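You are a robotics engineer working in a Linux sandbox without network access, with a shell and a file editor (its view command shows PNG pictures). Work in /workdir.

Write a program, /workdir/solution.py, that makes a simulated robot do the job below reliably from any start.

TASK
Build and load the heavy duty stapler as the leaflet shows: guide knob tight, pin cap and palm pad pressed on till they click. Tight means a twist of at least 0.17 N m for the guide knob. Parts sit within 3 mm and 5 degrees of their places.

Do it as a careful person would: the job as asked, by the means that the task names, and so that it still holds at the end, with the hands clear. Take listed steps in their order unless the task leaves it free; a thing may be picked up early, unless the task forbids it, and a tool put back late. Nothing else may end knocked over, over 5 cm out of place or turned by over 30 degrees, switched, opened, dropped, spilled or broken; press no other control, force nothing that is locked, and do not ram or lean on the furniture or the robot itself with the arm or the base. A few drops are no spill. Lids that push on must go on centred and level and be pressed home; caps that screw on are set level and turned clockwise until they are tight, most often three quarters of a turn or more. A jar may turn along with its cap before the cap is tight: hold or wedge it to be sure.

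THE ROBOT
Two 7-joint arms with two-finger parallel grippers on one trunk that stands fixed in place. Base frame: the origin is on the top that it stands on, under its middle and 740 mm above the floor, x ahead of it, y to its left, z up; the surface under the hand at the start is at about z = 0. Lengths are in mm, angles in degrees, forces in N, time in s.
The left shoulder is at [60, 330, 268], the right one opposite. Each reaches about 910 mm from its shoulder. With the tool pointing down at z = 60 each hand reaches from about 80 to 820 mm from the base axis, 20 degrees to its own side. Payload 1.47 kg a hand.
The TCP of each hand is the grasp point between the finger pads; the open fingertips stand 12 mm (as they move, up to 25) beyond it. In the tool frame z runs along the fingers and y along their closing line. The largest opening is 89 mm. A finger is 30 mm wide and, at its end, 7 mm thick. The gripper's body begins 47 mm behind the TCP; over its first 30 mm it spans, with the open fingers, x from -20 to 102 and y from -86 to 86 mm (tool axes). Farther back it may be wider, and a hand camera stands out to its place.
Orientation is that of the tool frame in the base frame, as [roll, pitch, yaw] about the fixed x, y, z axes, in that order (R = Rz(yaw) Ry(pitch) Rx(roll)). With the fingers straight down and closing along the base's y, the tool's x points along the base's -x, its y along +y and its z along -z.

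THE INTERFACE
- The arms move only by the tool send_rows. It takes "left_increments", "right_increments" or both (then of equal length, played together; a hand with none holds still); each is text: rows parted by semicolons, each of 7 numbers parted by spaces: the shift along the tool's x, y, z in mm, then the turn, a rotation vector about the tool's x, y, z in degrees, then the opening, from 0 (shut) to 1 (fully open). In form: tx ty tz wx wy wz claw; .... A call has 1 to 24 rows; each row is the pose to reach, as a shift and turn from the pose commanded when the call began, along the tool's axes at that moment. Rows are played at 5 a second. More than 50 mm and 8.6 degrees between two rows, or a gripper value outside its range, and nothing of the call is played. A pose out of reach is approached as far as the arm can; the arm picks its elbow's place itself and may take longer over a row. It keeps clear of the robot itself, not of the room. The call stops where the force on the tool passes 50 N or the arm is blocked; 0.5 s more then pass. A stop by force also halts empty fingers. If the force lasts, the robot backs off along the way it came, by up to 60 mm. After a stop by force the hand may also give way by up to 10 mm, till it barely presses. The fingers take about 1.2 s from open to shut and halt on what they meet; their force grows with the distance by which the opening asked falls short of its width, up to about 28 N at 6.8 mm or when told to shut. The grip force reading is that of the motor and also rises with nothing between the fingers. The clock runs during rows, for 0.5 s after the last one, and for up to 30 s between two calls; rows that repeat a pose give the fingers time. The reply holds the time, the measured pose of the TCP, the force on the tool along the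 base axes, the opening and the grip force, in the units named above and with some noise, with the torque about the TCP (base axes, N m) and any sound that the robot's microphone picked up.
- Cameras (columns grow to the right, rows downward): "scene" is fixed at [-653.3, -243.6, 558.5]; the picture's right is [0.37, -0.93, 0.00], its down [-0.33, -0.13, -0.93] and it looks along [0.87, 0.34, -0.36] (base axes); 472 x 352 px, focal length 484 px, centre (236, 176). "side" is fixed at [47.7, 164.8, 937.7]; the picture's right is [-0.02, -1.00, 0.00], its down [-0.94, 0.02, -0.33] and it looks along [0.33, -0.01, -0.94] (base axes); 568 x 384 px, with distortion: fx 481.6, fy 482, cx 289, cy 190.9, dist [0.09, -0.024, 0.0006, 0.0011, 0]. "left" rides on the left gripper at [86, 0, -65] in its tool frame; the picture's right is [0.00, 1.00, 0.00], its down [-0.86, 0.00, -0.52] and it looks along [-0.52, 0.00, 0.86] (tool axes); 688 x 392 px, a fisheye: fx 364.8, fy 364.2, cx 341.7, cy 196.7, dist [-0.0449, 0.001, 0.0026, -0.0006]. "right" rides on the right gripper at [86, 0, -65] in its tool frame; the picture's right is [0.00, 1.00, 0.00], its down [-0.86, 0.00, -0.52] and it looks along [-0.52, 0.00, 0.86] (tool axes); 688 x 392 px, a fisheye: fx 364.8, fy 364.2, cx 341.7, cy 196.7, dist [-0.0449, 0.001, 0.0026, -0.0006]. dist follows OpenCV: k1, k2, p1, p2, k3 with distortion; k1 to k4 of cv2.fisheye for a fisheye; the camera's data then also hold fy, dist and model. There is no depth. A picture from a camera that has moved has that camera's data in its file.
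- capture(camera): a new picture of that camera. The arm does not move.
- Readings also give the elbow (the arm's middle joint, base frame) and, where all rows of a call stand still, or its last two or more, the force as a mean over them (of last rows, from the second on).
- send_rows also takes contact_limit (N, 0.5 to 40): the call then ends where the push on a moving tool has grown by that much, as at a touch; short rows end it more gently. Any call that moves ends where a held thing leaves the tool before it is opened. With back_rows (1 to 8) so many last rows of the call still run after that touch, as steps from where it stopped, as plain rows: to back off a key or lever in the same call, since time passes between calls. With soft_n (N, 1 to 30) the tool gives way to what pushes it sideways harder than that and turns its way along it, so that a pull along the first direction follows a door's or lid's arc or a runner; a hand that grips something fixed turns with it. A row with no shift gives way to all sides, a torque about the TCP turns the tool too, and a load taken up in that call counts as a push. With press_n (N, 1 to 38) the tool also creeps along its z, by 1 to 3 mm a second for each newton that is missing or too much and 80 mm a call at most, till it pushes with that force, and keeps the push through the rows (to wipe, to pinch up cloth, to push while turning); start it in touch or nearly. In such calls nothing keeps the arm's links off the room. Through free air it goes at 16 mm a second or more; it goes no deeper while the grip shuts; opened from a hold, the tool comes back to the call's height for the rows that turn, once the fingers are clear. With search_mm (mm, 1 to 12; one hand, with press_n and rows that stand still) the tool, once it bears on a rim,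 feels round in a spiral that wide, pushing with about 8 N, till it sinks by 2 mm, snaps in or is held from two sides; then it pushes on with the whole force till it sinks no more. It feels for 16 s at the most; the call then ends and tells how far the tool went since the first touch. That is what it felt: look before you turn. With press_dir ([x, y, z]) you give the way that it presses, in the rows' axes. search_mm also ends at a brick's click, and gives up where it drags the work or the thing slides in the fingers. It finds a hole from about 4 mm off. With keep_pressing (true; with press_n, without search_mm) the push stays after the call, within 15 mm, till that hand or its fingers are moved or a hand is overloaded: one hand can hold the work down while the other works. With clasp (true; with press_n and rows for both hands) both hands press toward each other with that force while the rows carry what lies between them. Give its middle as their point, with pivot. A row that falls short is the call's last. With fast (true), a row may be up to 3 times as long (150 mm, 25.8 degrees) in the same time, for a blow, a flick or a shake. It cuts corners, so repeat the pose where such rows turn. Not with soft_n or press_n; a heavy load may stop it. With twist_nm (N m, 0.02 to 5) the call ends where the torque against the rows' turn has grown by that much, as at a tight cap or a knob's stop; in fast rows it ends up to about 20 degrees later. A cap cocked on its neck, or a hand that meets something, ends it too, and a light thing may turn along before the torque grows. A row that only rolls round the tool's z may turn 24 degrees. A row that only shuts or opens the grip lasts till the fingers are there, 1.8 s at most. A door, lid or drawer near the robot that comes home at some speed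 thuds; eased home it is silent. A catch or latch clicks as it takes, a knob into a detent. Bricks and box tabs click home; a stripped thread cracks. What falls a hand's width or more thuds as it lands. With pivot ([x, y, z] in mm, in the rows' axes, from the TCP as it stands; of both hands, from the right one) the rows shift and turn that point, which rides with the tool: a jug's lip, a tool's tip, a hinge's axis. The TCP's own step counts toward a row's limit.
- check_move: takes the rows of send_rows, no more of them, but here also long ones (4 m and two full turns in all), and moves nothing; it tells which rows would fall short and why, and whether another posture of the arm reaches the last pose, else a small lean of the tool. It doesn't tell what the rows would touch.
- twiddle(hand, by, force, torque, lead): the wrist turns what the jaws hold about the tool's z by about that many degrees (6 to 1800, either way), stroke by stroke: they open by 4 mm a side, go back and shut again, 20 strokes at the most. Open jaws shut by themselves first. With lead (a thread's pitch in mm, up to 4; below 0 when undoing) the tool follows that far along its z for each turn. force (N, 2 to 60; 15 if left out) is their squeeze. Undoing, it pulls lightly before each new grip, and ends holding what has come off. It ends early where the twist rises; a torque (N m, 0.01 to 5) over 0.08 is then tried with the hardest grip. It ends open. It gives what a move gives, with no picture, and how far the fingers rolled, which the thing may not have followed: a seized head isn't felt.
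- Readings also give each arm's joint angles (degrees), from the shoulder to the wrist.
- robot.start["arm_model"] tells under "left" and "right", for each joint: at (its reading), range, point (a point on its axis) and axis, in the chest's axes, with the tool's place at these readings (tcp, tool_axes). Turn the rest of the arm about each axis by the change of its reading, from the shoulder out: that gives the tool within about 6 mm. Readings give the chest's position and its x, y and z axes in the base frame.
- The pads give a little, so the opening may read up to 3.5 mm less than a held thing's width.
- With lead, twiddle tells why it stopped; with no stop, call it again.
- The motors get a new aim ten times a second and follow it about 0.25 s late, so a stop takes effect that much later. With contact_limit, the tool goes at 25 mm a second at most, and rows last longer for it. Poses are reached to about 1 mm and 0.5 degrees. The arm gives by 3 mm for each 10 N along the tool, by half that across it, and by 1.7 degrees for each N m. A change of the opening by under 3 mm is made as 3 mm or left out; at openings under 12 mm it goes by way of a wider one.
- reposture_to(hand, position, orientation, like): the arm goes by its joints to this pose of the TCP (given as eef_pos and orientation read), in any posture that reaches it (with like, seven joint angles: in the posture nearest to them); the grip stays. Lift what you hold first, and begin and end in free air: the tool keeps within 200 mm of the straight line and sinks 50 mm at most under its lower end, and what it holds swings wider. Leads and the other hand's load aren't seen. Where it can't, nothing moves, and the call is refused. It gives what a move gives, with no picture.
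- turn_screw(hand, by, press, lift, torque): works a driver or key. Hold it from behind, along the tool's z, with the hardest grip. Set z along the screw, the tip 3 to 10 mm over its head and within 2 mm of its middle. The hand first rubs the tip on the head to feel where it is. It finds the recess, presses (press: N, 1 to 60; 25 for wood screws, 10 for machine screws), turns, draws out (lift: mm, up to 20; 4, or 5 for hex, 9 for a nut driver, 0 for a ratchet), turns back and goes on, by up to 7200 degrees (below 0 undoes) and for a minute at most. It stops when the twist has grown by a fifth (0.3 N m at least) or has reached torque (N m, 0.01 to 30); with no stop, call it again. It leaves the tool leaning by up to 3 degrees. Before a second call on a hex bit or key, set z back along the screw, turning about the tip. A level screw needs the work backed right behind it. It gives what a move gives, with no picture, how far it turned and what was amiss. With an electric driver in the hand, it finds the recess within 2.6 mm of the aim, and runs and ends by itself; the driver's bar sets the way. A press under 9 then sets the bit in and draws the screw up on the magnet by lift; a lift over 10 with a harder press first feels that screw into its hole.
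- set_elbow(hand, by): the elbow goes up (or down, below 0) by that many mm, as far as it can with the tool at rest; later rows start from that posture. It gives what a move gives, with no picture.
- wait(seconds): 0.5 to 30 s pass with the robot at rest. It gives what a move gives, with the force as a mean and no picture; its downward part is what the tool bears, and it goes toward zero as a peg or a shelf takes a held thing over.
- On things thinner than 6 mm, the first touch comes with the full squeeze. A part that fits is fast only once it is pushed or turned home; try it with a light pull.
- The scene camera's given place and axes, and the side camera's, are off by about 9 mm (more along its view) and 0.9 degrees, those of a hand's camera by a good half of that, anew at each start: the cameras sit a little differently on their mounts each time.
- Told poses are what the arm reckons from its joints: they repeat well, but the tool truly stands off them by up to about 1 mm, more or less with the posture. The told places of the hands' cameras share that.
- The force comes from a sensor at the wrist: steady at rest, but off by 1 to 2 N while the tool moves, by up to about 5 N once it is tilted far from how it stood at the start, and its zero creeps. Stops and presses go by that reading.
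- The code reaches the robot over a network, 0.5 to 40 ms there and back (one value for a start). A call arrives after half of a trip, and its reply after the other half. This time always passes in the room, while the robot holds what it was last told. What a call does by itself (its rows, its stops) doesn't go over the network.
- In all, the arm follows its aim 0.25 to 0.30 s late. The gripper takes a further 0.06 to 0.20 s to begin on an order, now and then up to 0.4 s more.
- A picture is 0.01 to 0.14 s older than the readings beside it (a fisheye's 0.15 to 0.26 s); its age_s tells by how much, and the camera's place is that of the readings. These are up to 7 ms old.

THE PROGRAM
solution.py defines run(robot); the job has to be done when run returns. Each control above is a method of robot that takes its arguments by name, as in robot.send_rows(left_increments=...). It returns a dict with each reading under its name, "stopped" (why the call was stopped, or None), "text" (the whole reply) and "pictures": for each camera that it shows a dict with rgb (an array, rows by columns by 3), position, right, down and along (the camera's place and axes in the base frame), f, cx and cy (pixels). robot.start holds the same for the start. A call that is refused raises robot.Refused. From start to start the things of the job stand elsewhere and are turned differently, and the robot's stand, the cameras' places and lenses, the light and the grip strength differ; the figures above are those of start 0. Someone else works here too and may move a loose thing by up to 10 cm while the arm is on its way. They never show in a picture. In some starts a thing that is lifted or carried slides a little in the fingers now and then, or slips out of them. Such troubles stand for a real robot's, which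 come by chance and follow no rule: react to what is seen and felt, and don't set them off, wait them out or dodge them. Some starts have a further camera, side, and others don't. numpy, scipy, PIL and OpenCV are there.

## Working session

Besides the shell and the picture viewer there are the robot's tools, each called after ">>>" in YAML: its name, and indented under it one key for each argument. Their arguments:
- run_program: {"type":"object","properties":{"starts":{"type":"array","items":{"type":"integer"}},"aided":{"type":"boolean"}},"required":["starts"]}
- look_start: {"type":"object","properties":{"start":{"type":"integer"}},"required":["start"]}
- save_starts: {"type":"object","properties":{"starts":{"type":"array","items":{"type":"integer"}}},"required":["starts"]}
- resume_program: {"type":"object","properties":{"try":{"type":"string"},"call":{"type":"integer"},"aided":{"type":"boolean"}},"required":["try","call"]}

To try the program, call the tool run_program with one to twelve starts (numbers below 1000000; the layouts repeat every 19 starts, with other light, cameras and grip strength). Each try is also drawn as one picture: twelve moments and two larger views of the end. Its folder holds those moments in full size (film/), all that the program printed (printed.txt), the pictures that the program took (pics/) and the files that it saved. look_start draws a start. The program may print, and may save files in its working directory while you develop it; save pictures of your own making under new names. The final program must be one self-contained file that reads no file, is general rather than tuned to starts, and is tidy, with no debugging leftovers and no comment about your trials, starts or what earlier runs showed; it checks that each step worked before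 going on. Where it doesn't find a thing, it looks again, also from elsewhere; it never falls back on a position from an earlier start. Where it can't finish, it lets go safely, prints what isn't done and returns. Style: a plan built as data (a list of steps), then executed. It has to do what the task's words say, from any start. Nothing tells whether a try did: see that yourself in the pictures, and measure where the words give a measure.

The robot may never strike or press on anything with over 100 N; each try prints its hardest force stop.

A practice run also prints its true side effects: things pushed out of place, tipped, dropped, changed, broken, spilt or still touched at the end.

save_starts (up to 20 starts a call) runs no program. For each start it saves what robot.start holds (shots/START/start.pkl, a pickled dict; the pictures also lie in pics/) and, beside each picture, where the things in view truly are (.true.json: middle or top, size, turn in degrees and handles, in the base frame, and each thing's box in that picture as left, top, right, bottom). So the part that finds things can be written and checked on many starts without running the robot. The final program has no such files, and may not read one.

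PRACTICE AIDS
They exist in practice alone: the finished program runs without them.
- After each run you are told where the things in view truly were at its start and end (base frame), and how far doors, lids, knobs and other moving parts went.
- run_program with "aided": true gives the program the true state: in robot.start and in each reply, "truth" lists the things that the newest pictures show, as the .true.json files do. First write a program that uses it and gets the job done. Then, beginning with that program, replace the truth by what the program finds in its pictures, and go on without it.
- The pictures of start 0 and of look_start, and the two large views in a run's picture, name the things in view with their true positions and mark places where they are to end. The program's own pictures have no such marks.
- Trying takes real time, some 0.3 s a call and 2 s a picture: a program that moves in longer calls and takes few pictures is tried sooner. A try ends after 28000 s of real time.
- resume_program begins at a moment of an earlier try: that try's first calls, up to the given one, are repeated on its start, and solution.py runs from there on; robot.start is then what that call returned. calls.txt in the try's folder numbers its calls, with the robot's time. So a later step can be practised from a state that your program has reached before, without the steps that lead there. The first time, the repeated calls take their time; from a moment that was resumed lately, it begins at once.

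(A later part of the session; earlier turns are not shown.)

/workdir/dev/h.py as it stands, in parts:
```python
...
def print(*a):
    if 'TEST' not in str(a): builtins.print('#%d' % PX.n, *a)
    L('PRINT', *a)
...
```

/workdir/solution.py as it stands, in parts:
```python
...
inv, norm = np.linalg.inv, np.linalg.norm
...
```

>>> run_program:
  starts: [237652,410610,92477,422052,869105,551218,780874,84168,613623,930631,793358,173866]

```text
start 237652: the program ran to its end; ended at 3072 s after 1974 calls; force stops 0; side effects: none; picture: runs/064_start237652/film.png
truly, at the start (base frame, mm): stapler base middle [352.0, 133.0, 42.0], turned -131.0 degrees; anvil middle [396.0, 464.0, 5.0], turned -57.0 degrees; paper guide middle [557.0, 270.0, 23.0], turned -135.0 degrees; return spring middle [537.0, 162.0, 9.0], turned -134.0 degrees; staple magazine middle [243.0, 51.0, 30.0], turned -135.0 degrees; copper staple strip middle [516.0, 354.0, 18.0], turned -135.0 degrees; copper staple strip middle [505.0, 416.0, 16.0], turned -33.0 degrees; sprung pusher middle [506.0, 280.0, 19.0], turned 144.0 degrees; stapler lever middle [196.0, 9.0, 48.0], turned -135.0 degrees; hinge pin middle [383.0, 333.0, 24.0], turned -45.0 degrees; guide knob middle [453.0, 162.0, 20.0], turned 77.0 degrees; pin cap middle [424.0, 222.0, 16.0], turned -135.0 degrees; palm pad middle [432.0, 296.0, 16.0], turned 84.0 degrees; stapler leaflet middle [550.0, -52.0, 133.0], turned -134.0 degrees; long parts board middle [223.0, 32.0, 13.0], turned -135.0 degrees; small parts board middle [460.0, 297.0, 13.0], turned -135.0 degrees
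truly, at the end (base frame, mm): stapler base middle [352.0, 133.0, 42.0], turned -131.0 degrees; anvil middle [259.0, 214.0, 23.0], turned 49.0 degrees; paper guide middle [294.0, 183.0, 23.0], turned -131.0 degrees; return spring middle [314.0, 166.0, 36.0], turned 175.0 degrees; staple magazine middle [352.0, 132.0, 64.0], turned -131.0 degrees; copper staple strip middle [278.0, 196.0, 67.0], turned -131.0 degrees; copper staple strip middle [313.0, 166.0, 67.0], turned -131.0 degrees; sprung pusher middle [358.0, 127.0, 67.0], turned -131.0 degrees; stapler lever middle [351.0, 134.0, 89.0], turned -131.0 degrees; hinge pin middle [440.0, 53.0, 68.0], turned -41.0 degrees; guide knob middle [293.0, 184.0, 35.0], turned 69.0 degrees; pin cap middle [462.0, 79.0, 68.0], turned -41.0 degrees; palm pad middle [263.0, 211.0, 121.0], turned 81.0 degrees; small parts board middle [460.0, 297.0, 13.0], turned -135.0 degrees; long parts board middle [223.0, 32.0, 13.0], turned -135.0 degrees; stapler leaflet middle [550.0, -52.0, 133.0], turned -134.0 degrees
magazine: there is nothing for it to rest on
front strip: it is no longer where it was
lever: there is nothing for it to rest on
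lever: there is nothing for it to rest on
The stapler is built and loaded.

start 410610: the program ran to its end; ended at 2278 s after 1475 calls; force stops 0; side effects: none; picture: runs/064_start410610/film.png
truly, at the start (base frame, mm): stapler base middle [331.0, 127.0, 42.0], turned -138.0 degrees; anvil middle [511.0, 464.0, 5.0], turned -98.0 degrees; paper guide middle [590.0, 289.0, 20.0], turned -10.0 degrees; return spring middle [537.0, 239.0, 26.0], turned -167.0 degrees; staple magazine middle [243.0, 51.0, 30.0], turned -135.0 degrees; copper staple strip middle [562.0, 368.0, 6.0], turned -147.0 degrees; copper staple strip middle [480.0, 391.0, 18.0], turned -65.0 degrees; sprung pusher middle [457.0, 176.0, 18.0], turned 165.0 degrees; stapler lever middle [196.0, 9.0, 48.0], turned -135.0 degrees; hinge pin middle [383.0, 333.0, 24.0], turned -45.0 degrees; guide knob middle [495.0, 341.0, 20.0], turned 111.0 degrees; pin cap middle [448.0, 239.0, 16.0], turned -108.0 degrees; palm pad middle [386.0, 263.0, 16.0], turned -135.0 degrees; stapler leaflet middle [505.0, -81.0, 133.0], turned -139.0 degrees; small parts board middle [460.0, 297.0, 13.0], turned -135.0 degrees; long parts board middle [223.0, 32.0, 13.0], turned -135.0 degrees
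truly, at the end (base frame, mm): stapler base middle [331.0, 127.0, 42.0], turned -138.0 degrees; anvil middle [248.0, 219.0, 23.0], turned -138.0 degrees; paper guide middle [280.0, 184.0, 23.0], turned -138.0 degrees; return spring middle [297.0, 164.0, 36.0], turned 145.0 degrees; staple magazine middle [332.0, 127.0, 64.0], turned -138.0 degrees; copper staple strip middle [266.0, 199.0, 67.0], turned 42.0 degrees; copper staple strip middle [296.0, 166.0, 67.0], turned -138.0 degrees; sprung pusher middle [336.0, 122.0, 67.0], turned -138.0 degrees; stapler lever middle [330.0, 129.0, 89.0], turned -138.0 degrees; hinge pin middle [409.0, 38.0, 68.0], turned -48.0 degrees; guide knob middle [279.0, 185.0, 35.0], turned 94.0 degrees; pin cap middle [434.0, 61.0, 68.0], turned -48.0 degrees; palm pad middle [252.0, 216.0, 121.0], turned -135.0 degrees; long parts board middle [223.0, 32.0, 13.0], turned -135.0 degrees; small parts board middle [460.0, 297.0, 13.0], turned -135.0 degrees; stapler leaflet middle [505.0, -81.0, 133.0], turned -139.0 degrees
front strip: it does not stay the right way up
The stapler is built and loaded.

start 92477: the program ran to its end; ended at 1926 s after 1311 calls; force stops 0; side effects: none; picture: runs/064_start92477/film.png
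truly, at the start (base frame, mm): stapler base middle [347.0, 152.0, 42.0], turned -128.0 degrees; anvil middle [423.0, 493.0, 5.0], turned -99.0 degrees; paper guide middle [596.0, 303.0, 19.0], turned 73.0 degrees; return spring middle [504.0, 217.0, 26.0], turned -135.0 degrees; staple magazine middle [243.0, 51.0, 30.0], turned -135.0 degrees; copper staple strip middle [471.0, 386.0, 18.0], turned 165.0 degrees; copper staple strip middle [462.0, 317.0, 18.0], turned 37.0 degrees; sprung pusher middle [520.0, 342.0, 19.0], turned 60.0 degrees; stapler lever middle [196.0, 9.0, 48.0], turned -135.0 degrees; hinge pin middle [383.0, 333.0, 24.0], turned -45.0 degrees; guide knob middle [496.0, 161.0, 12.0], turned -34.0 degrees; pin cap middle [517.0, 270.0, 16.0], turned 168.0 degrees; palm pad middle [402.0, 264.0, 16.0], turned 44.0 degrees; stapler leaflet middle [518.0, -64.0, 133.0], turned -135.0 degrees; small parts board middle [460.0, 297.0, 13.0], turned -135.0 degrees; long parts board middle [223.0, 32.0, 13.0], turned -135.0 degrees
truly, at the end (base frame, mm): stapler base middle [302.0, 151.0, 42.0], turned -131.0 degrees; anvil middle [207.0, 232.0, 23.0], turned -131.0 degrees; paper guide middle [243.0, 201.0, 23.0], turned -131.0 degrees; return spring middle [263.0, 185.0, 36.0], turned -167.0 degrees; staple magazine middle [302.0, 150.0, 64.0], turned -131.0 degrees; copper staple strip middle [262.0, 185.0, 67.0], turned 49.0 degrees; copper staple strip middle [228.0, 214.0, 67.0], turned 49.0 degrees; sprung pusher middle [307.0, 145.0, 67.0], turned -131.0 degrees; stapler lever middle [300.0, 152.0, 89.0], turned -131.0 degrees; hinge pin middle [389.0, 72.0, 68.0], turned -41.0 degrees; guide knob middle [243.0, 202.0, 35.0], turned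 -43.0 degrees; pin cap middle [412.0, 98.0, 68.0], turned 139.0 degrees; palm pad middle [211.0, 228.0, 121.0], turned 47.0 degrees; long parts board middle [223.0, 32.0, 13.0], turned -135.0 degrees; small parts board middle [460.0, 297.0, 13.0], turned -135.0 degrees
The stapler is built and loaded.

start 422052: the program ran to its end; ended at 1613 s after 1093 calls; force stops 0; side effects: none; picture: runs/064_start422052/film.png
truly, at the start (base frame, mm): stapler base middle [349.0, 133.0, 42.0], turned -140.0 degrees; anvil middle [457.0, 515.0, 5.0], turned -110.0 degrees; paper guide middle [557.0, 270.0, 23.0], turned -135.0 degrees; return spring middle [530.0, 318.0, 26.0], turned -67.0 degrees; staple magazine middle [243.0, 51.0, 30.0], turned -135.0 degrees; copper staple strip middle [503.0, 383.0, 18.0], turned 124.0 degrees; copper staple strip middle [482.0, 320.0, 18.0], turned -135.0 degrees; sprung pusher middle [445.0, 283.0, 19.0], turned -135.0 degrees; stapler lever middle [196.0, 9.0, 48.0], turned -135.0 degrees; hinge pin middle [383.0, 333.0, 24.0], turned -45.0 degrees; guide knob middle [467.0, 180.0, 20.0], turned -135.0 degrees; pin cap middle [424.0, 222.0, 16.0], turned -135.0 degrees; palm pad middle [377.0, 243.0, 16.0], turned 109.0 degrees; stapler leaflet middle [507.0, -84.0, 133.0], turned -132.0 degrees; long parts board middle [223.0, 32.0, 13.0], turned -135.0 degrees; small parts board middle [460.0, 297.0, 13.0], turned -135.0 degrees
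truly, at the end (base frame, mm): stapler base middle [349.0, 133.0, 42.0], turned -140.0 degrees; anvil middle [269.0, 227.0, 23.0], turned -140.0 degrees; paper guide middle [298.0, 192.0, 23.0], turned -140.0 degrees; return spring middle [316.0, 171.0, 36.0], turned -115.0 degrees; staple magazine middle [349.0, 132.0, 64.0], turned -140.0 degrees; copper staple strip middle [315.0, 172.0, 67.0], turned 40.0 degrees; copper staple strip middle [286.0, 206.0, 67.0], turned -140.0 degrees; sprung pusher middle [353.0, 127.0, 67.0], turned -140.0 degrees; stapler lever middle [347.0, 135.0, 89.0], turned -139.0 degrees; hinge pin middle [424.0, 41.0, 68.0], turned -50.0 degrees; guide knob middle [298.0, 192.0, 35.0], turned -154.0 degrees; pin cap middle [449.0, 63.0, 68.0], turned -50.0 degrees; palm pad middle [271.0, 223.0, 121.0], turned 103.0 degrees; small parts board middle [460.0, 297.0, 13.0], turned -135.0 degrees; long parts board middle [223.0, 32.0, 13.0], turned -135.0 degrees; stapler leaflet middle [507.0, -84.0, 133.0], turned -132.0 degrees
The stapler is built and loaded.

start 869105: the program ran to its end; ended at 1716 s after 1195 calls; force stops 0; side effects: none; picture: runs/064_start869105/film.png
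truly, at the start (base frame, mm): stapler base middle [339.0, 119.0, 42.0], turned -137.0 degrees; anvil middle [464.0, 462.0, 10.0], turned -167.0 degrees; paper guide middle [537.0, 253.0, 23.0], turned 147.0 degrees; return spring middle [355.0, 229.0, 18.0], turned 127.0 degrees; staple magazine middle [243.0, 51.0, 30.0], turned -135.0 degrees; copper staple strip middle [600.0, 293.0, 18.0], turned -169.0 degrees; copper staple strip middle [463.0, 339.0, 18.0], turned -60.0 degrees; sprung pusher middle [545.0, 371.0, 16.0], turned -19.0 degrees; stapler lever middle [196.0, 9.0, 48.0], turned -135.0 degrees; hinge pin middle [383.0, 333.0, 24.0], turned -45.0 degrees; guide knob middle [417.0, 178.0, 12.0], turned -140.0 degrees; pin cap middle [485.0, 228.0, 16.0], turned -20.0 degrees; palm pad middle [414.0, 293.0, 16.0], turned 81.0 degrees; stapler leaflet middle [551.0, -35.0, 133.0], turned -133.0 degrees; small parts board middle [460.0, 297.0, 13.0], turned -135.0 degrees; long parts board middle [223.0, 32.0, 13.0], turned -135.0 degrees
truly, at the end (base frame, mm): stapler base middle [339.0, 119.0, 42.0], turned -137.0 degrees; anvil middle [255.0, 210.0, 23.0], turned -137.0 degrees; paper guide middle [286.0, 176.0, 23.0], turned -137.0 degrees; return spring middle [304.0, 156.0, 36.0], turned 84.0 degrees; staple magazine middle [340.0, 119.0, 64.0], turned -137.0 degrees; copper staple strip middle [272.0, 190.0, 67.0], turned -137.0 degrees; copper staple strip middle [303.0, 156.0, 67.0], turned -137.0 degrees; sprung pusher middle [344.0, 114.0, 67.0], turned -137.0 degrees; stapler lever middle [338.0, 121.0, 89.0], turned -137.0 degrees; hinge pin middle [418.0, 31.0, 68.0], turned -47.0 degrees; guide knob middle [286.0, 176.0, 35.0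], turned -160.0 degrees; pin cap middle [443.0, 54.0, 68.0], turned -47.0 degrees; palm pad middle [259.0, 207.0, 121.0], turned 57.0 degrees; long parts board middle [223.0, 32.0, 13.0], turned -135.0 degrees; small parts board middle [460.0, 297.0, 13.0], turned -135.0 degrees; stapler leaflet middle [551.0, -35.0, 133.0], turned -133.0 degrees
return spring: it is not seen in its place
The stapler is built and loaded.

start 551218: the program ran to its end; ended at 1942 s after 1346 calls; force stops 0; side effects: none; picture: runs/064_start551218/film.png
truly, at the start (base frame, mm): stapler base middle [333.0, 136.0, 42.0], turned -131.0 degrees; anvil middle [444.0, 500.0, 5.0], turned 27.0 degrees; paper guide middle [576.0, 285.0, 23.0], turned -81.0 degrees; return spring middle [549.0, 188.0, 9.0], turned 46.0 degrees; staple magazine middle [253.0, 52.0, 30.0], turned -133.0 degrees; copper staple strip middle [510.0, 368.0, 18.0], turned 126.0 degrees; copper staple strip middle [482.0, 320.0, 18.0], turned -135.0 degrees; sprung pusher middle [445.0, 283.0, 19.0], turned -135.0 degrees; stapler lever middle [208.0, 8.0, 48.0], turned -133.0 degrees; hinge pin middle [383.0, 333.0, 24.0], turned -45.0 degrees; guide knob middle [467.0, 180.0, 20.0], turned -135.0 degrees; pin cap middle [436.0, 214.0, 16.0], turned -99.0 degrees; palm pad middle [376.0, 238.0, 16.0], turned 166.0 degrees; stapler leaflet middle [566.0, -17.0, 133.0], turned -139.0 degrees; long parts board middle [233.0, 32.0, 13.0], turned -133.0 degrees; small parts board middle [460.0, 297.0, 13.0], turned -135.0 degrees
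truly, at the end (base frame, mm): stapler base middle [333.0, 136.0, 42.0], turned -131.0 degrees; anvil middle [240.0, 217.0, 23.0], turned 49.0 degrees; paper guide middle [275.0, 188.0, 23.0], turned -131.0 degrees; return spring middle [294.0, 169.0, 36.0], turned -62.0 degrees; staple magazine middle [333.0, 136.0, 64.0], turned -131.0 degrees; copper staple strip middle [260.0, 200.0, 67.0], turned 49.0 degrees; copper staple strip middle [294.0, 170.0, 67.0], turned -131.0 degrees; sprung pusher middle [338.0, 131.0, 67.0], turned -131.0 degrees; stapler lever middle [331.0, 138.0, 89.0], turned -131.0 degrees; hinge pin middle [420.0, 56.0, 68.0], turned -41.0 degrees; guide knob middle [274.0, 188.0, 35.0], turned -154.0 degrees; pin cap middle [442.0, 82.0, 68.0], turned -41.0 degrees; palm pad middle [243.0, 215.0, 121.0], turned 170.0 degrees; long parts board middle [233.0, 32.0, 13.0], turned -133.0 degrees; small parts board middle [460.0, 296.0, 13.0], turned -135.0 degrees; stapler leaflet middle [566.0, -17.0, 133.0], turned -139.0 degrees
guide knob: it is no longer where it was
The stapler is built and loaded.

start 780874: the program ran to its end; ended at 5376 s after 3296 calls; force stops 0; side effects: hd lever is still touched; picture: runs/064_start780874/film.png
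truly, at the start (base frame, mm): stapler base middle [307.0, 98.0, 42.0], turned -140.0 degrees; anvil middle [467.0, 452.0, 5.0], turned -161.0 degrees; paper guide middle [542.0, 266.0, 21.0], turned -164.0 degrees; return spring middle [469.0, 182.0, 26.0], turned -135.0 degrees; staple magazine middle [208.0, 16.0, 30.0], turned -135.0 degrees; copper staple strip middle [462.0, 124.0, 10.0], turned -48.0 degrees; copper staple strip middle [448.0, 348.0, 18.0], turned 117.0 degrees; sprung pusher middle [410.0, 247.0, 19.0], turned -135.0 degrees; stapler lever middle [161.0, -27.0, 48.0], turned -135.0 degrees; hinge pin middle [348.0, 298.0, 24.0], turned -45.0 degrees; guide knob middle [431.0, 144.0, 20.0], turned -135.0 degrees; pin cap middle [389.0, 187.0, 16.0], turned -135.0 degrees; palm pad middle [327.0, 200.0, 13.0], turned 135.0 degrees; stapler leaflet middle [490.0, -107.0, 133.0], turned -137.0 degrees; small parts board middle [424.0, 262.0, 13.0], turned -135.0 degrees; long parts board middle [187.0, -4.0, 13.0], turned -135.0 degrees
truly, at the end (base frame, mm): stapler base middle [307.0, 98.0, 42.0], turned -140.0 degrees; anvil middle [227.0, 193.0, 23.0], turned -140.0 degrees; paper guide middle [256.0, 158.0, 23.0], turned -140.0 degrees; return spring middle [274.0, 137.0, 36.0], turned 175.0 degrees; staple magazine middle [307.0, 98.0, 64.0], turned -140.0 degrees; copper staple strip middle [273.0, 137.0, 67.0], turned -139.0 degrees; copper staple strip middle [243.0, 172.0, 67.0], turned 40.0 degrees; sprung pusher middle [312.0, 92.0, 67.0], turned -139.0 degrees; stapler lever middle [114.0, -79.0, 35.0], turned 113.0 degrees; hinge pin middle [348.0, 298.0, 24.0], turned -45.0 degrees; guide knob middle [257.0, 158.0,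 35.0], turned -156.0 degrees; pin cap middle [389.0, 187.0, 16.0], turned -135.0 degrees; palm pad middle [327.0, 200.0, 13.0], turned 135.0 degrees; small parts board middle [424.0, 262.0, 13.0], turned -135.0 degrees; long parts board middle [191.0, -1.0, 13.0], turned -136.0 degrees; stapler leaflet middle [490.0, -107.0, 133.0], turned -137.0 degrees
guide knob: it is no longer where it was
return spring: it slipped out of the fingers
lever: it slipped out of the fingers
lever: there is no free way for the hand
lever: there is no free way for the hand
lever: there is no free way for the hand
lever: it does not come free
lever: the camera cannot get near
lever: there is no free way for the hand
lever: there is no free way for the hand
lever: reposture_to was refused: it found no way there; nothing moved
lever: reposture_to was refused: it found no way there; nothing moved
lever: there is no free way for the hand
lever: there is no free way for the hand
lever: it is not to be seen
lever: it is not to be seen
lever: it is not to be seen
lever: it is not to be seen
Not done: lever, hinge pin, pin cap, palm pad

start 84168: the program ran to its end; ended at 1714 s after 1194 calls; force stops 0; side effects: none; picture: runs/064_start84168/film.png
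truly, at the start (base frame, mm): stapler base middle [361.0, 145.0, 42.0], turned -134.0 degrees; anvil middle [453.0, 503.0, 5.0], turned 94.0 degrees; paper guide middle [577.0, 299.0, 22.0], turned -98.0 degrees; return spring middle [530.0, 337.0, 26.0], turned 142.0 degrees; staple magazine middle [243.0, 51.0, 30.0], turned -135.0 degrees; copper staple strip middle [483.0, 394.0, 18.0], turned -13.0 degrees; copper staple strip middle [482.0, 320.0, 18.0], turned -135.0 degrees; sprung pusher middle [445.0, 283.0, 19.0], turned -135.0 degrees; stapler lever middle [196.0, 9.0, 48.0], turned -135.0 degrees; hinge pin middle [383.0, 333.0, 24.0], turned -45.0 degrees; guide knob middle [419.0, 203.0, 20.0], turned -83.0 degrees; pin cap middle [520.0, 181.0, 12.0], turned 58.0 degrees; palm pad middle [386.0, 263.0, 16.0], turned -135.0 degrees; stapler leaflet middle [521.0, -73.0, 133.0], turned -133.0 degrees; long parts board middle [223.0, 32.0, 13.0], turned -135.0 degrees; small parts board middle [460.0, 297.0, 13.0], turned -135.0 degrees
truly, at the end (base frame, mm): stapler base middle [361.0, 145.0, 42.0], turned -134.0 degrees; anvil middle [271.0, 230.0, 23.0], turned -134.0 degrees; paper guide middle [304.0, 198.0, 23.0], turned -134.0 degrees; return spring middle [324.0, 180.0, 36.0], turned 97.0 degrees; staple magazine middle [361.0, 145.0, 64.0], turned -133.0 degrees; copper staple strip middle [323.0, 181.0, 67.0], turned -133.0 degrees; copper staple strip middle [289.0, 212.0, 67.0], turned -133.0 degrees; sprung pusher middle [366.0, 140.0, 67.0], turned -133.0 degrees; stapler lever middle [359.0, 147.0, 89.0], turned -133.0 degrees; hinge pin middle [444.0, 62.0, 68.0], turned 136.0 degrees; guide knob middle [304.0, 199.0, 35.0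], turned -123.0 degrees; pin cap middle [468.0, 87.0, 68.0], turned 136.0 degrees; palm pad middle [274.0, 227.0, 121.0], turned -132.0 degrees; small parts board middle [460.0, 297.0, 13.0], turned -135.0 degrees; long parts board middle [223.0, 32.0, 13.0], turned -135.0 degrees; stapler leaflet middle [521.0, -73.0, 133.0], turned -133.0 degrees
truly, parts that move: desktop drawer slides from 0 (shut) to 200 (open) mm: 200 at the start, 200 to 200 on the way, 200 at the end
pin cap: it is no longer where it was
The stapler is built and loaded.

start 613623: the program ran to its end; ended at 1725 s after 1145 calls; force stops 0; side effects: none; picture: runs/064_start613623/film.png
truly, at the start (base frame, mm): stapler base middle [337.0, 143.0, 42.0], turned -136.0 degrees; anvil middle [433.0, 495.0, 5.0], turned -95.0 degrees; paper guide middle [565.0, 304.0, 23.0], turned -108.0 degrees; return spring middle [530.0, 361.0, 26.0], turned 106.0 degrees; staple magazine middle [247.0, 52.0, 30.0], turned -136.0 degrees; copper staple strip middle [467.0, 370.0, 18.0], turned 130.0 degrees; copper staple strip middle [482.0, 320.0, 18.0], turned -135.0 degrees; sprung pusher middle [493.0, 243.0, 19.0], turned -20.0 degrees; stapler lever middle [199.0, 10.0, 48.0], turned -136.0 degrees; hinge pin middle [383.0, 333.0, 24.0], turned -45.0 degrees; guide knob middle [514.0, 115.0, 11.0], turned -115.0 degrees; pin cap middle [409.0, 218.0, 16.0], turned -33.0 degrees; palm pad middle [386.0, 263.0, 16.0], turned -135.0 degrees; stapler leaflet middle [565.0, -13.0, 133.0], turned -138.0 degrees; small parts board middle [460.0, 297.0, 13.0], turned -135.0 degrees; long parts board middle [226.0, 33.0, 13.0], turned -136.0 degrees
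truly, at the end (base frame, mm): stapler base middle [337.0, 143.0, 42.0], turned -136.0 degrees; anvil middle [251.0, 232.0, 23.0], turned -135.0 degrees; paper guide middle [283.0, 198.0, 23.0], turned -136.0 degrees; return spring middle [302.0, 179.0, 36.0], turned 61.0 degrees; staple magazine middle [337.0, 142.0, 64.0], turned -136.0 degrees; copper staple strip middle [300.0, 179.0, 67.0], turned 44.0 degrees; copper staple strip middle [269.0, 212.0, 67.0], turned -135.0 degrees; sprung pusher middle [342.0, 138.0, 67.0], turned -135.0 degrees; stapler lever middle [336.0, 145.0, 89.0], turned -136.0 degrees; hinge pin middle [418.0, 56.0, 68.0], turned -46.0 degrees; guide knob middle [283.0, 199.0, 35.0], turned -108.0 degrees; pin cap middle [442.0, 80.0, 68.0], turned 134.0 degrees; palm pad middle [254.0, 228.0, 121.0], turned -149.0 degrees; long parts board middle [226.0, 33.0, 13.0], turned -136.0 degrees; small parts board middle [460.0, 297.0, 13.0], turned -135.0 degrees; stapler leaflet middle [565.0, -13.0, 133.0], turned -138.0 degrees
The stapler is built and loaded.

start 930631: the program ran to its end; ended at 1963 s after 1386 calls; force stops 0; side effects: none; picture: runs/064_start930631/film.png
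truly, at the start (base frame, mm): stapler base middle [355.0, 145.0, 42.0], turned -138.0 degrees; anvil middle [521.0, 461.0, 5.0], turned -65.0 degrees; paper guide middle [557.0, 270.0, 23.0], turned -135.0 degrees; return spring middle [530.0, 166.0, 9.0], turned 48.0 degrees; staple magazine middle [243.0, 51.0, 30.0], turned -135.0 degrees; copper staple strip middle [515.0, 382.0, 18.0], turned 35.0 degrees; copper staple strip middle [482.0, 320.0, 18.0], turned -135.0 degrees; sprung pusher middle [445.0, 283.0, 19.0], turned -135.0 degrees; stapler lever middle [196.0, 9.0, 48.0], turned -135.0 degrees; hinge pin middle [383.0, 333.0, 24.0], turned -45.0 degrees; guide knob middle [436.0, 156.0, 11.0], turned 143.0 degrees; pin cap middle [424.0, 222.0, 16.0], turned -135.0 degrees; palm pad middle [386.0, 263.0, 16.0], turned -135.0 degrees; stapler leaflet middle [620.0, 21.0, 133.0], turned -133.0 degrees; small parts board middle [460.0, 297.0, 13.0], turned -135.0 degrees; long parts board middle [223.0, 32.0, 13.0], turned -135.0 degrees
truly, at the end (base frame, mm): stapler base middle [307.0, 164.0, 42.0], turned -138.0 degrees; anvil middle [223.0, 256.0, 23.0], turned -138.0 degrees; paper guide middle [254.0, 222.0, 23.0], turned -138.0 degrees; return spring middle [273.0, 202.0, 36.0], turned -15.0 degrees; staple magazine middle [307.0, 164.0, 64.0], turned -138.0 degrees; copper staple strip middle [242.0, 237.0, 67.0], turned 42.0 degrees; copper staple strip middle [272.0, 203.0, 67.0], turned -138.0 degrees; sprung pusher middle [312.0, 159.0, 67.0], turned -138.0 degrees; stapler lever middle [305.0, 166.0, 89.0], turned -138.0 degrees; hinge pin middle [385.0, 76.0, 68.0], turned -47.0 degrees; guide knob middle [254.0, 222.0, 35.0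], turned 51.0 degrees; pin cap middle [410.0, 99.0, 68.0], turned -47.0 degrees; palm pad middle [227.0, 252.0, 121.0], turned -148.0 degrees; long parts board middle [223.0, 32.0, 13.0], turned -135.0 degrees; small parts board middle [460.0, 297.0, 13.0], turned -135.0 degrees
The stapler is built and loaded.

start 793358: the program ran to its end; ended at 1680 s after 1157 calls; force stops 0; side effects: none; picture: runs/064_start793358/film.png
truly, at the start (base frame, mm): stapler base middle [363.0, 147.0, 42.0], turned -133.0 degrees; anvil middle [511.0, 461.0, 5.0], turned -1.0 degrees; paper guide middle [606.0, 273.0, 13.0], turned 84.0 degrees; return spring middle [548.0, 187.0, 9.0], turned 45.0 degrees; staple magazine middle [243.0, 51.0, 30.0], turned -135.0 degrees; copper staple strip middle [486.0, 356.0, 18.0], turned -136.0 degrees; copper staple strip middle [515.0, 262.0, 18.0], turned -132.0 degrees; sprung pusher middle [445.0, 283.0, 19.0], turned -135.0 degrees; stapler lever middle [196.0, 9.0, 48.0], turned -135.0 degrees; hinge pin middle [383.0, 333.0, 24.0], turned -45.0 degrees; guide knob middle [467.0, 180.0, 20.0], turned -135.0 degrees; pin cap middle [424.0, 222.0, 16.0], turned -135.0 degrees; palm pad middle [386.0, 263.0, 16.0], turned -135.0 degrees; stapler leaflet middle [556.0, -25.0, 133.0], turned -135.0 degrees; long parts board middle [223.0, 32.0, 13.0], turned -135.0 degrees; small parts board middle [460.0, 297.0, 13.0], turned -135.0 degrees
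truly, at the end (base frame, mm): stapler base middle [363.0, 147.0, 42.0], turned -133.0 degrees; anvil middle [272.0, 232.0, 23.0], turned 47.0 degrees; paper guide middle [306.0, 201.0, 23.0], turned -133.0 degrees; return spring middle [326.0, 182.0, 36.0], turned 19.0 degrees; staple magazine middle [363.0, 147.0, 64.0], turned -133.0 degrees; copper staple strip middle [291.0, 214.0, 67.0], turned -134.0 degrees; copper staple strip middle [324.0, 183.0, 67.0], turned -134.0 degrees; sprung pusher middle [367.0, 142.0, 67.0], turned -133.0 degrees; stapler lever middle [361.0, 149.0, 89.0], turned -133.0 degrees; hinge pin middle [447.0, 65.0, 68.0], turned -43.0 degrees; guide knob middle [306.0, 201.0, 35.0], turned -152.0 degrees; pin cap middle [471.0, 90.0, 68.0], turned -43.0 degrees; palm pad middle [276.0, 229.0, 121.0], turned -145.0 degrees; small parts board middle [460.0, 297.0, 13.0], turned -135.0 degrees; long parts board middle [223.0, 32.0, 13.0], turned -135.0 degrees; stapler leaflet middle [556.0, -25.0, 133.0], turned -135.0 degrees
The stapler is built and loaded.

start 173866: the program ran to its end; ended at 1988 s after 1333 calls; force stops 0; side effects: none; picture: runs/064_start173866/film.png
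truly, at the start (base frame, mm): stapler base middle [336.0, 128.0, 42.0], turned -132.0 degrees; anvil middle [458.0, 500.0, 5.0], turned -26.0 degrees; paper guide middle [550.0, 257.0, 23.0], turned -131.0 degrees; return spring middle [437.0, 319.0, 26.0], turned 57.0 degrees; staple magazine middle [243.0, 51.0, 30.0], turned -135.0 degrees; copper staple strip middle [466.0, 275.0, 18.0], turned 155.0 degrees; copper staple strip middle [526.0, 292.0, 18.0], turned -37.0 degrees; sprung pusher middle [469.0, 376.0, 19.0], turned 149.0 degrees; stapler lever middle [196.0, 9.0, 48.0], turned -135.0 degrees; hinge pin middle [372.0, 306.0, 24.0], turned -41.0 degrees; guide knob middle [467.0, 160.0, 20.0], turned -131.0 degrees; pin cap middle [422.0, 199.0, 16.0], turned -131.0 degrees; palm pad middle [380.0, 237.0, 16.0], turned -131.0 degrees; stapler leaflet middle [542.0, -44.0, 133.0], turned -135.0 degrees; small parts board middle [451.0, 276.0, 13.0], turned -131.0 degrees; long parts board middle [223.0, 32.0, 13.0], turned -135.0 degrees
truly, at the end (base frame, mm): stapler base middle [336.0, 128.0, 42.0], turned -132.0 degrees; anvil middle [244.0, 211.0, 23.0], turned 48.0 degrees; paper guide middle [278.0, 180.0, 23.0], turned -132.0 degrees; return spring middle [298.0, 162.0, 36.0], turned 12.0 degrees; staple magazine middle [336.0, 128.0, 64.0], turned -132.0 degrees; copper staple strip middle [263.0, 193.0, 67.0], turned 48.0 degrees; copper staple strip middle [297.0, 164.0, 67.0], turned -132.0 degrees; sprung pusher middle [341.0, 124.0, 67.0], turned -132.0 degrees; stapler lever middle [334.0, 130.0, 89.0], turned -132.0 degrees; hinge pin middle [422.0, 48.0, 68.0], turned -42.0 degrees; guide knob middle [278.0, 180.0, 35.0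], turned -140.0 degrees; pin cap middle [444.0, 73.0, 68.0], turned -42.0 degrees; palm pad middle [247.0, 208.0, 121.0], turned -123.0 degrees; small parts board middle [451.0, 276.0, 13.0], turned -131.0 degrees; long parts board middle [223.0, 32.0, 13.0], turned -135.0 degrees; stapler leaflet middle [542.0, -44.0, 133.0], turned -135.0 degrees
lever: it slipped out of the fingers
The stapler is built and loaded.
```

```bash
cd /workdir && md5sum solution.py runs/064_start237652/solution.py && python3 - <<'E'
import numpy as np
# base, anvil, guide, spring, magazine, strip, strip, pusher, lever, pin, knob, cap, pad: x y turn
D={237652:"352 133 -131 259 214 49 294 183 -131 314 166 175 352 132 -131 278 196 -131 313 166 -131 358 127 -131 351 134 -131 440 53 -41 293 184 69 462 79 -41 263 211 81",
410610:"331 127 -138 248 219 -138 280 184 -138 297 164 145 332 127 -138 266 199 42 296 166 -138 336 122 -138 330 129 -138 409 38 -48 279 185 94 434 61 -48 252 216 -135",
92477:"302 151 -131 207 232 -131 243 201 -131 263 185 -167 302 150 -131 228 214 49 262 185 49 307 145 -131 300 152 -131 389 72 -41 243 202 -43 412 98 139 211 228 47",
422052:"349 133 -140 269 227 -140 298 192 -140 316 171 -115 349 132 -140 286 206 -140 315 172 40 353 127 -140 347 135 -139 424 41 -50 298 192 -154 449 63 -50 271 223 103",
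869105:"339 119 -137 255 210 -137 286 176 -137 304 156 84 340 119 -137 272 190 -137 303 156 -137 344 114 -137 338 121 -137 418 31 -47 286 176 -160 443 54 -47 259 207 57",
551218:"333 136 -131 240 217 49 275 188 -131 294 169 -62 333 136 -131 260 200 49 294 170 -131 338 131 -131 331 138 -131 420 56 -41 274 188 -154 442 82 -41 243 215 170",
84168:"361 145 -134 271 230 -134 304 198 -134 324 180 97 361 145 -133 289 212 -133 323 181 -133 366 140 -133 359 147 -133 444 62 136 304 199 -123 468 87 136 274 227 -132",
613623:"337 143 -136 251 232 -135 283 198 -136 302 179 61 337 142 -136 269 212 -135 300 179 44 342 138 -135 336 145 -136 418 56 -46 283 199 -108 442 80 134 254 228 -149",
930631:"307 164 -138 223 256 -138 254 222 -138 273 202 -15 307 164 -138 242 237 42 272 203 -138 312 159 -138 305 166 -138 385 76 -47 254 222 51 410 99 -47 227 252 -148",
793358:"363 147 -133 272 232 47 306 201 -133 326 182 19 363 147 -133 291 214 -134 324 183 -134 367 142 -133 361 149 -133 447 65 -43 306 201 -152 471 90 -43 276 229 -145",
173866:"336 128 -132 244 211 48 278 180 -132 298 162 12 336 128 -132 263 193 48 297 164 -132 341 124 -132 334 130 -132 422 48 -42 278 180 -140 444 73 -42 247 208 -123"}
N="anvil guide spring magazine front rear pusher lever pin knob cap pad".split()
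H=np.array([(0,-124),(0,-78),(0,-51),(0,0),(0,-98.2),(0,-52.8),(0,6.2),(0,-2.5),(1.6,118),(0,-78),(-31.5,118),(0,-119.5)])
for s,t in D.items():
    a=np.array(t.split(),float).reshape(-1,3); r=np.radians(a[0,2]); R=np.array([[np.cos(r),-np.sin(r)],[np.sin(r),np.cos(r)]])
    e=np.linalg.norm((a[1:,:2]-a[0,:2])@R-H,axis=1); y=np.abs((a[1:,2]-a[0,2]+45)%90-45)[[0,1,3,4,5,6,7,8,10]]
    print(s,'worst %.1f mm (%s), %.0f deg'%(e.max(),N[e.argmax()],y.max()))
E
```

```text
f2ad34ae39cc3b96d2080fd2082f6ea4  solution.py
f2ad34ae39cc3b96d2080fd2082f6ea4  runs/064_start237652/solution.py
237652 worst 2.3 mm (pusher), 0 deg
410610 worst 1.5 mm (guide), 0 deg
92477 worst 2.0 mm (pusher), 0 deg
422052 worst 2.2 mm (front), 1 deg
869105 worst 1.6 mm (pad), 0 deg
551218 worst 1.7 mm (pin), 0 deg
84168 worst 1.8 mm (front), 1 deg
613623 worst 2.0 mm (rear), 1 deg
930631 worst 1.7 mm (cap), 1 deg
793358 worst 1.3 mm (pin), 1 deg
173866 worst 0.9 mm (cap), 0 deg
```

View /workdir/runs/064_start780874/film.png

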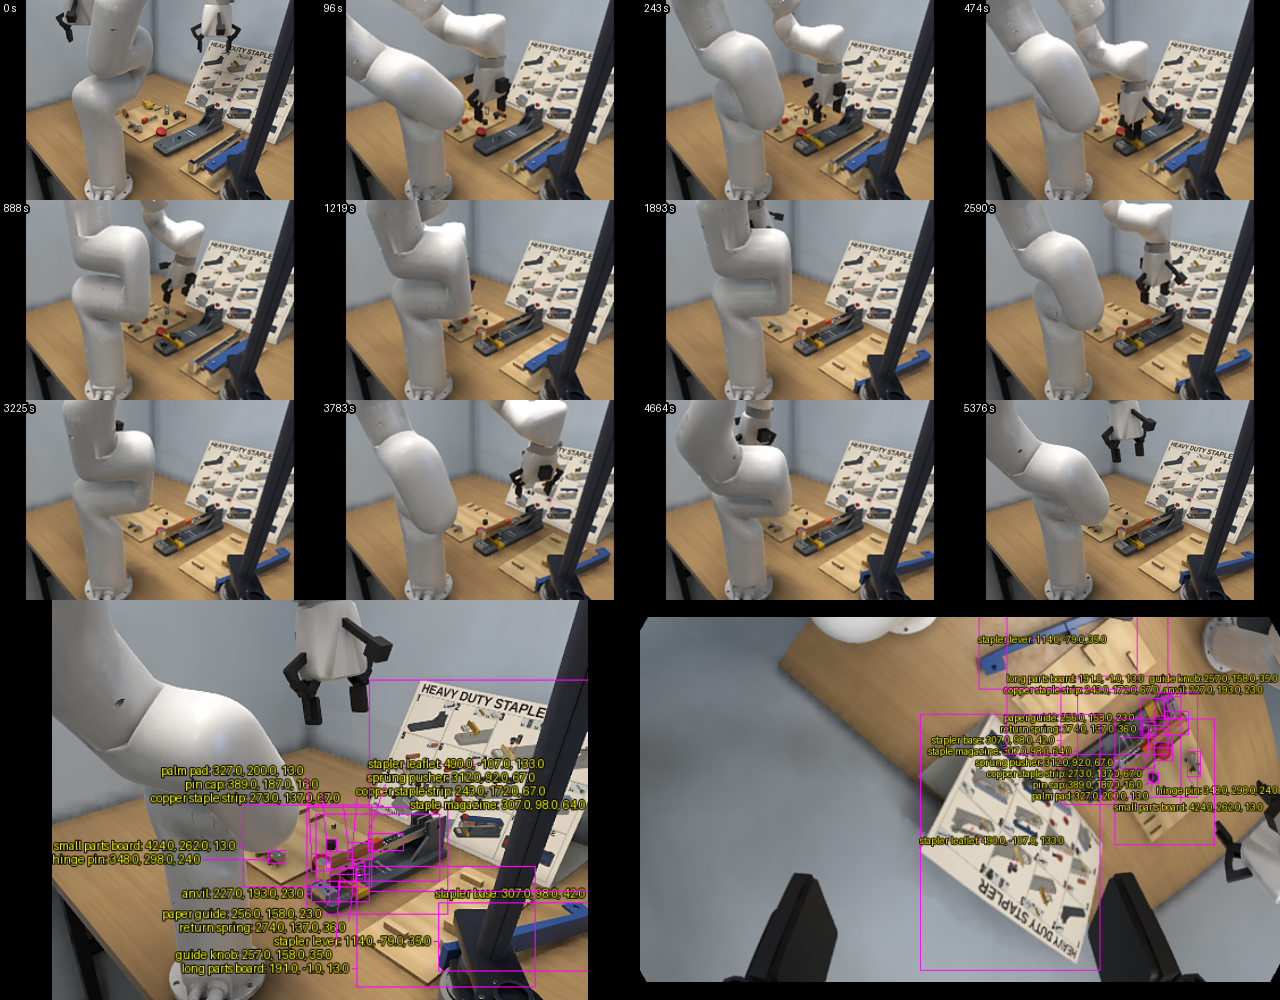

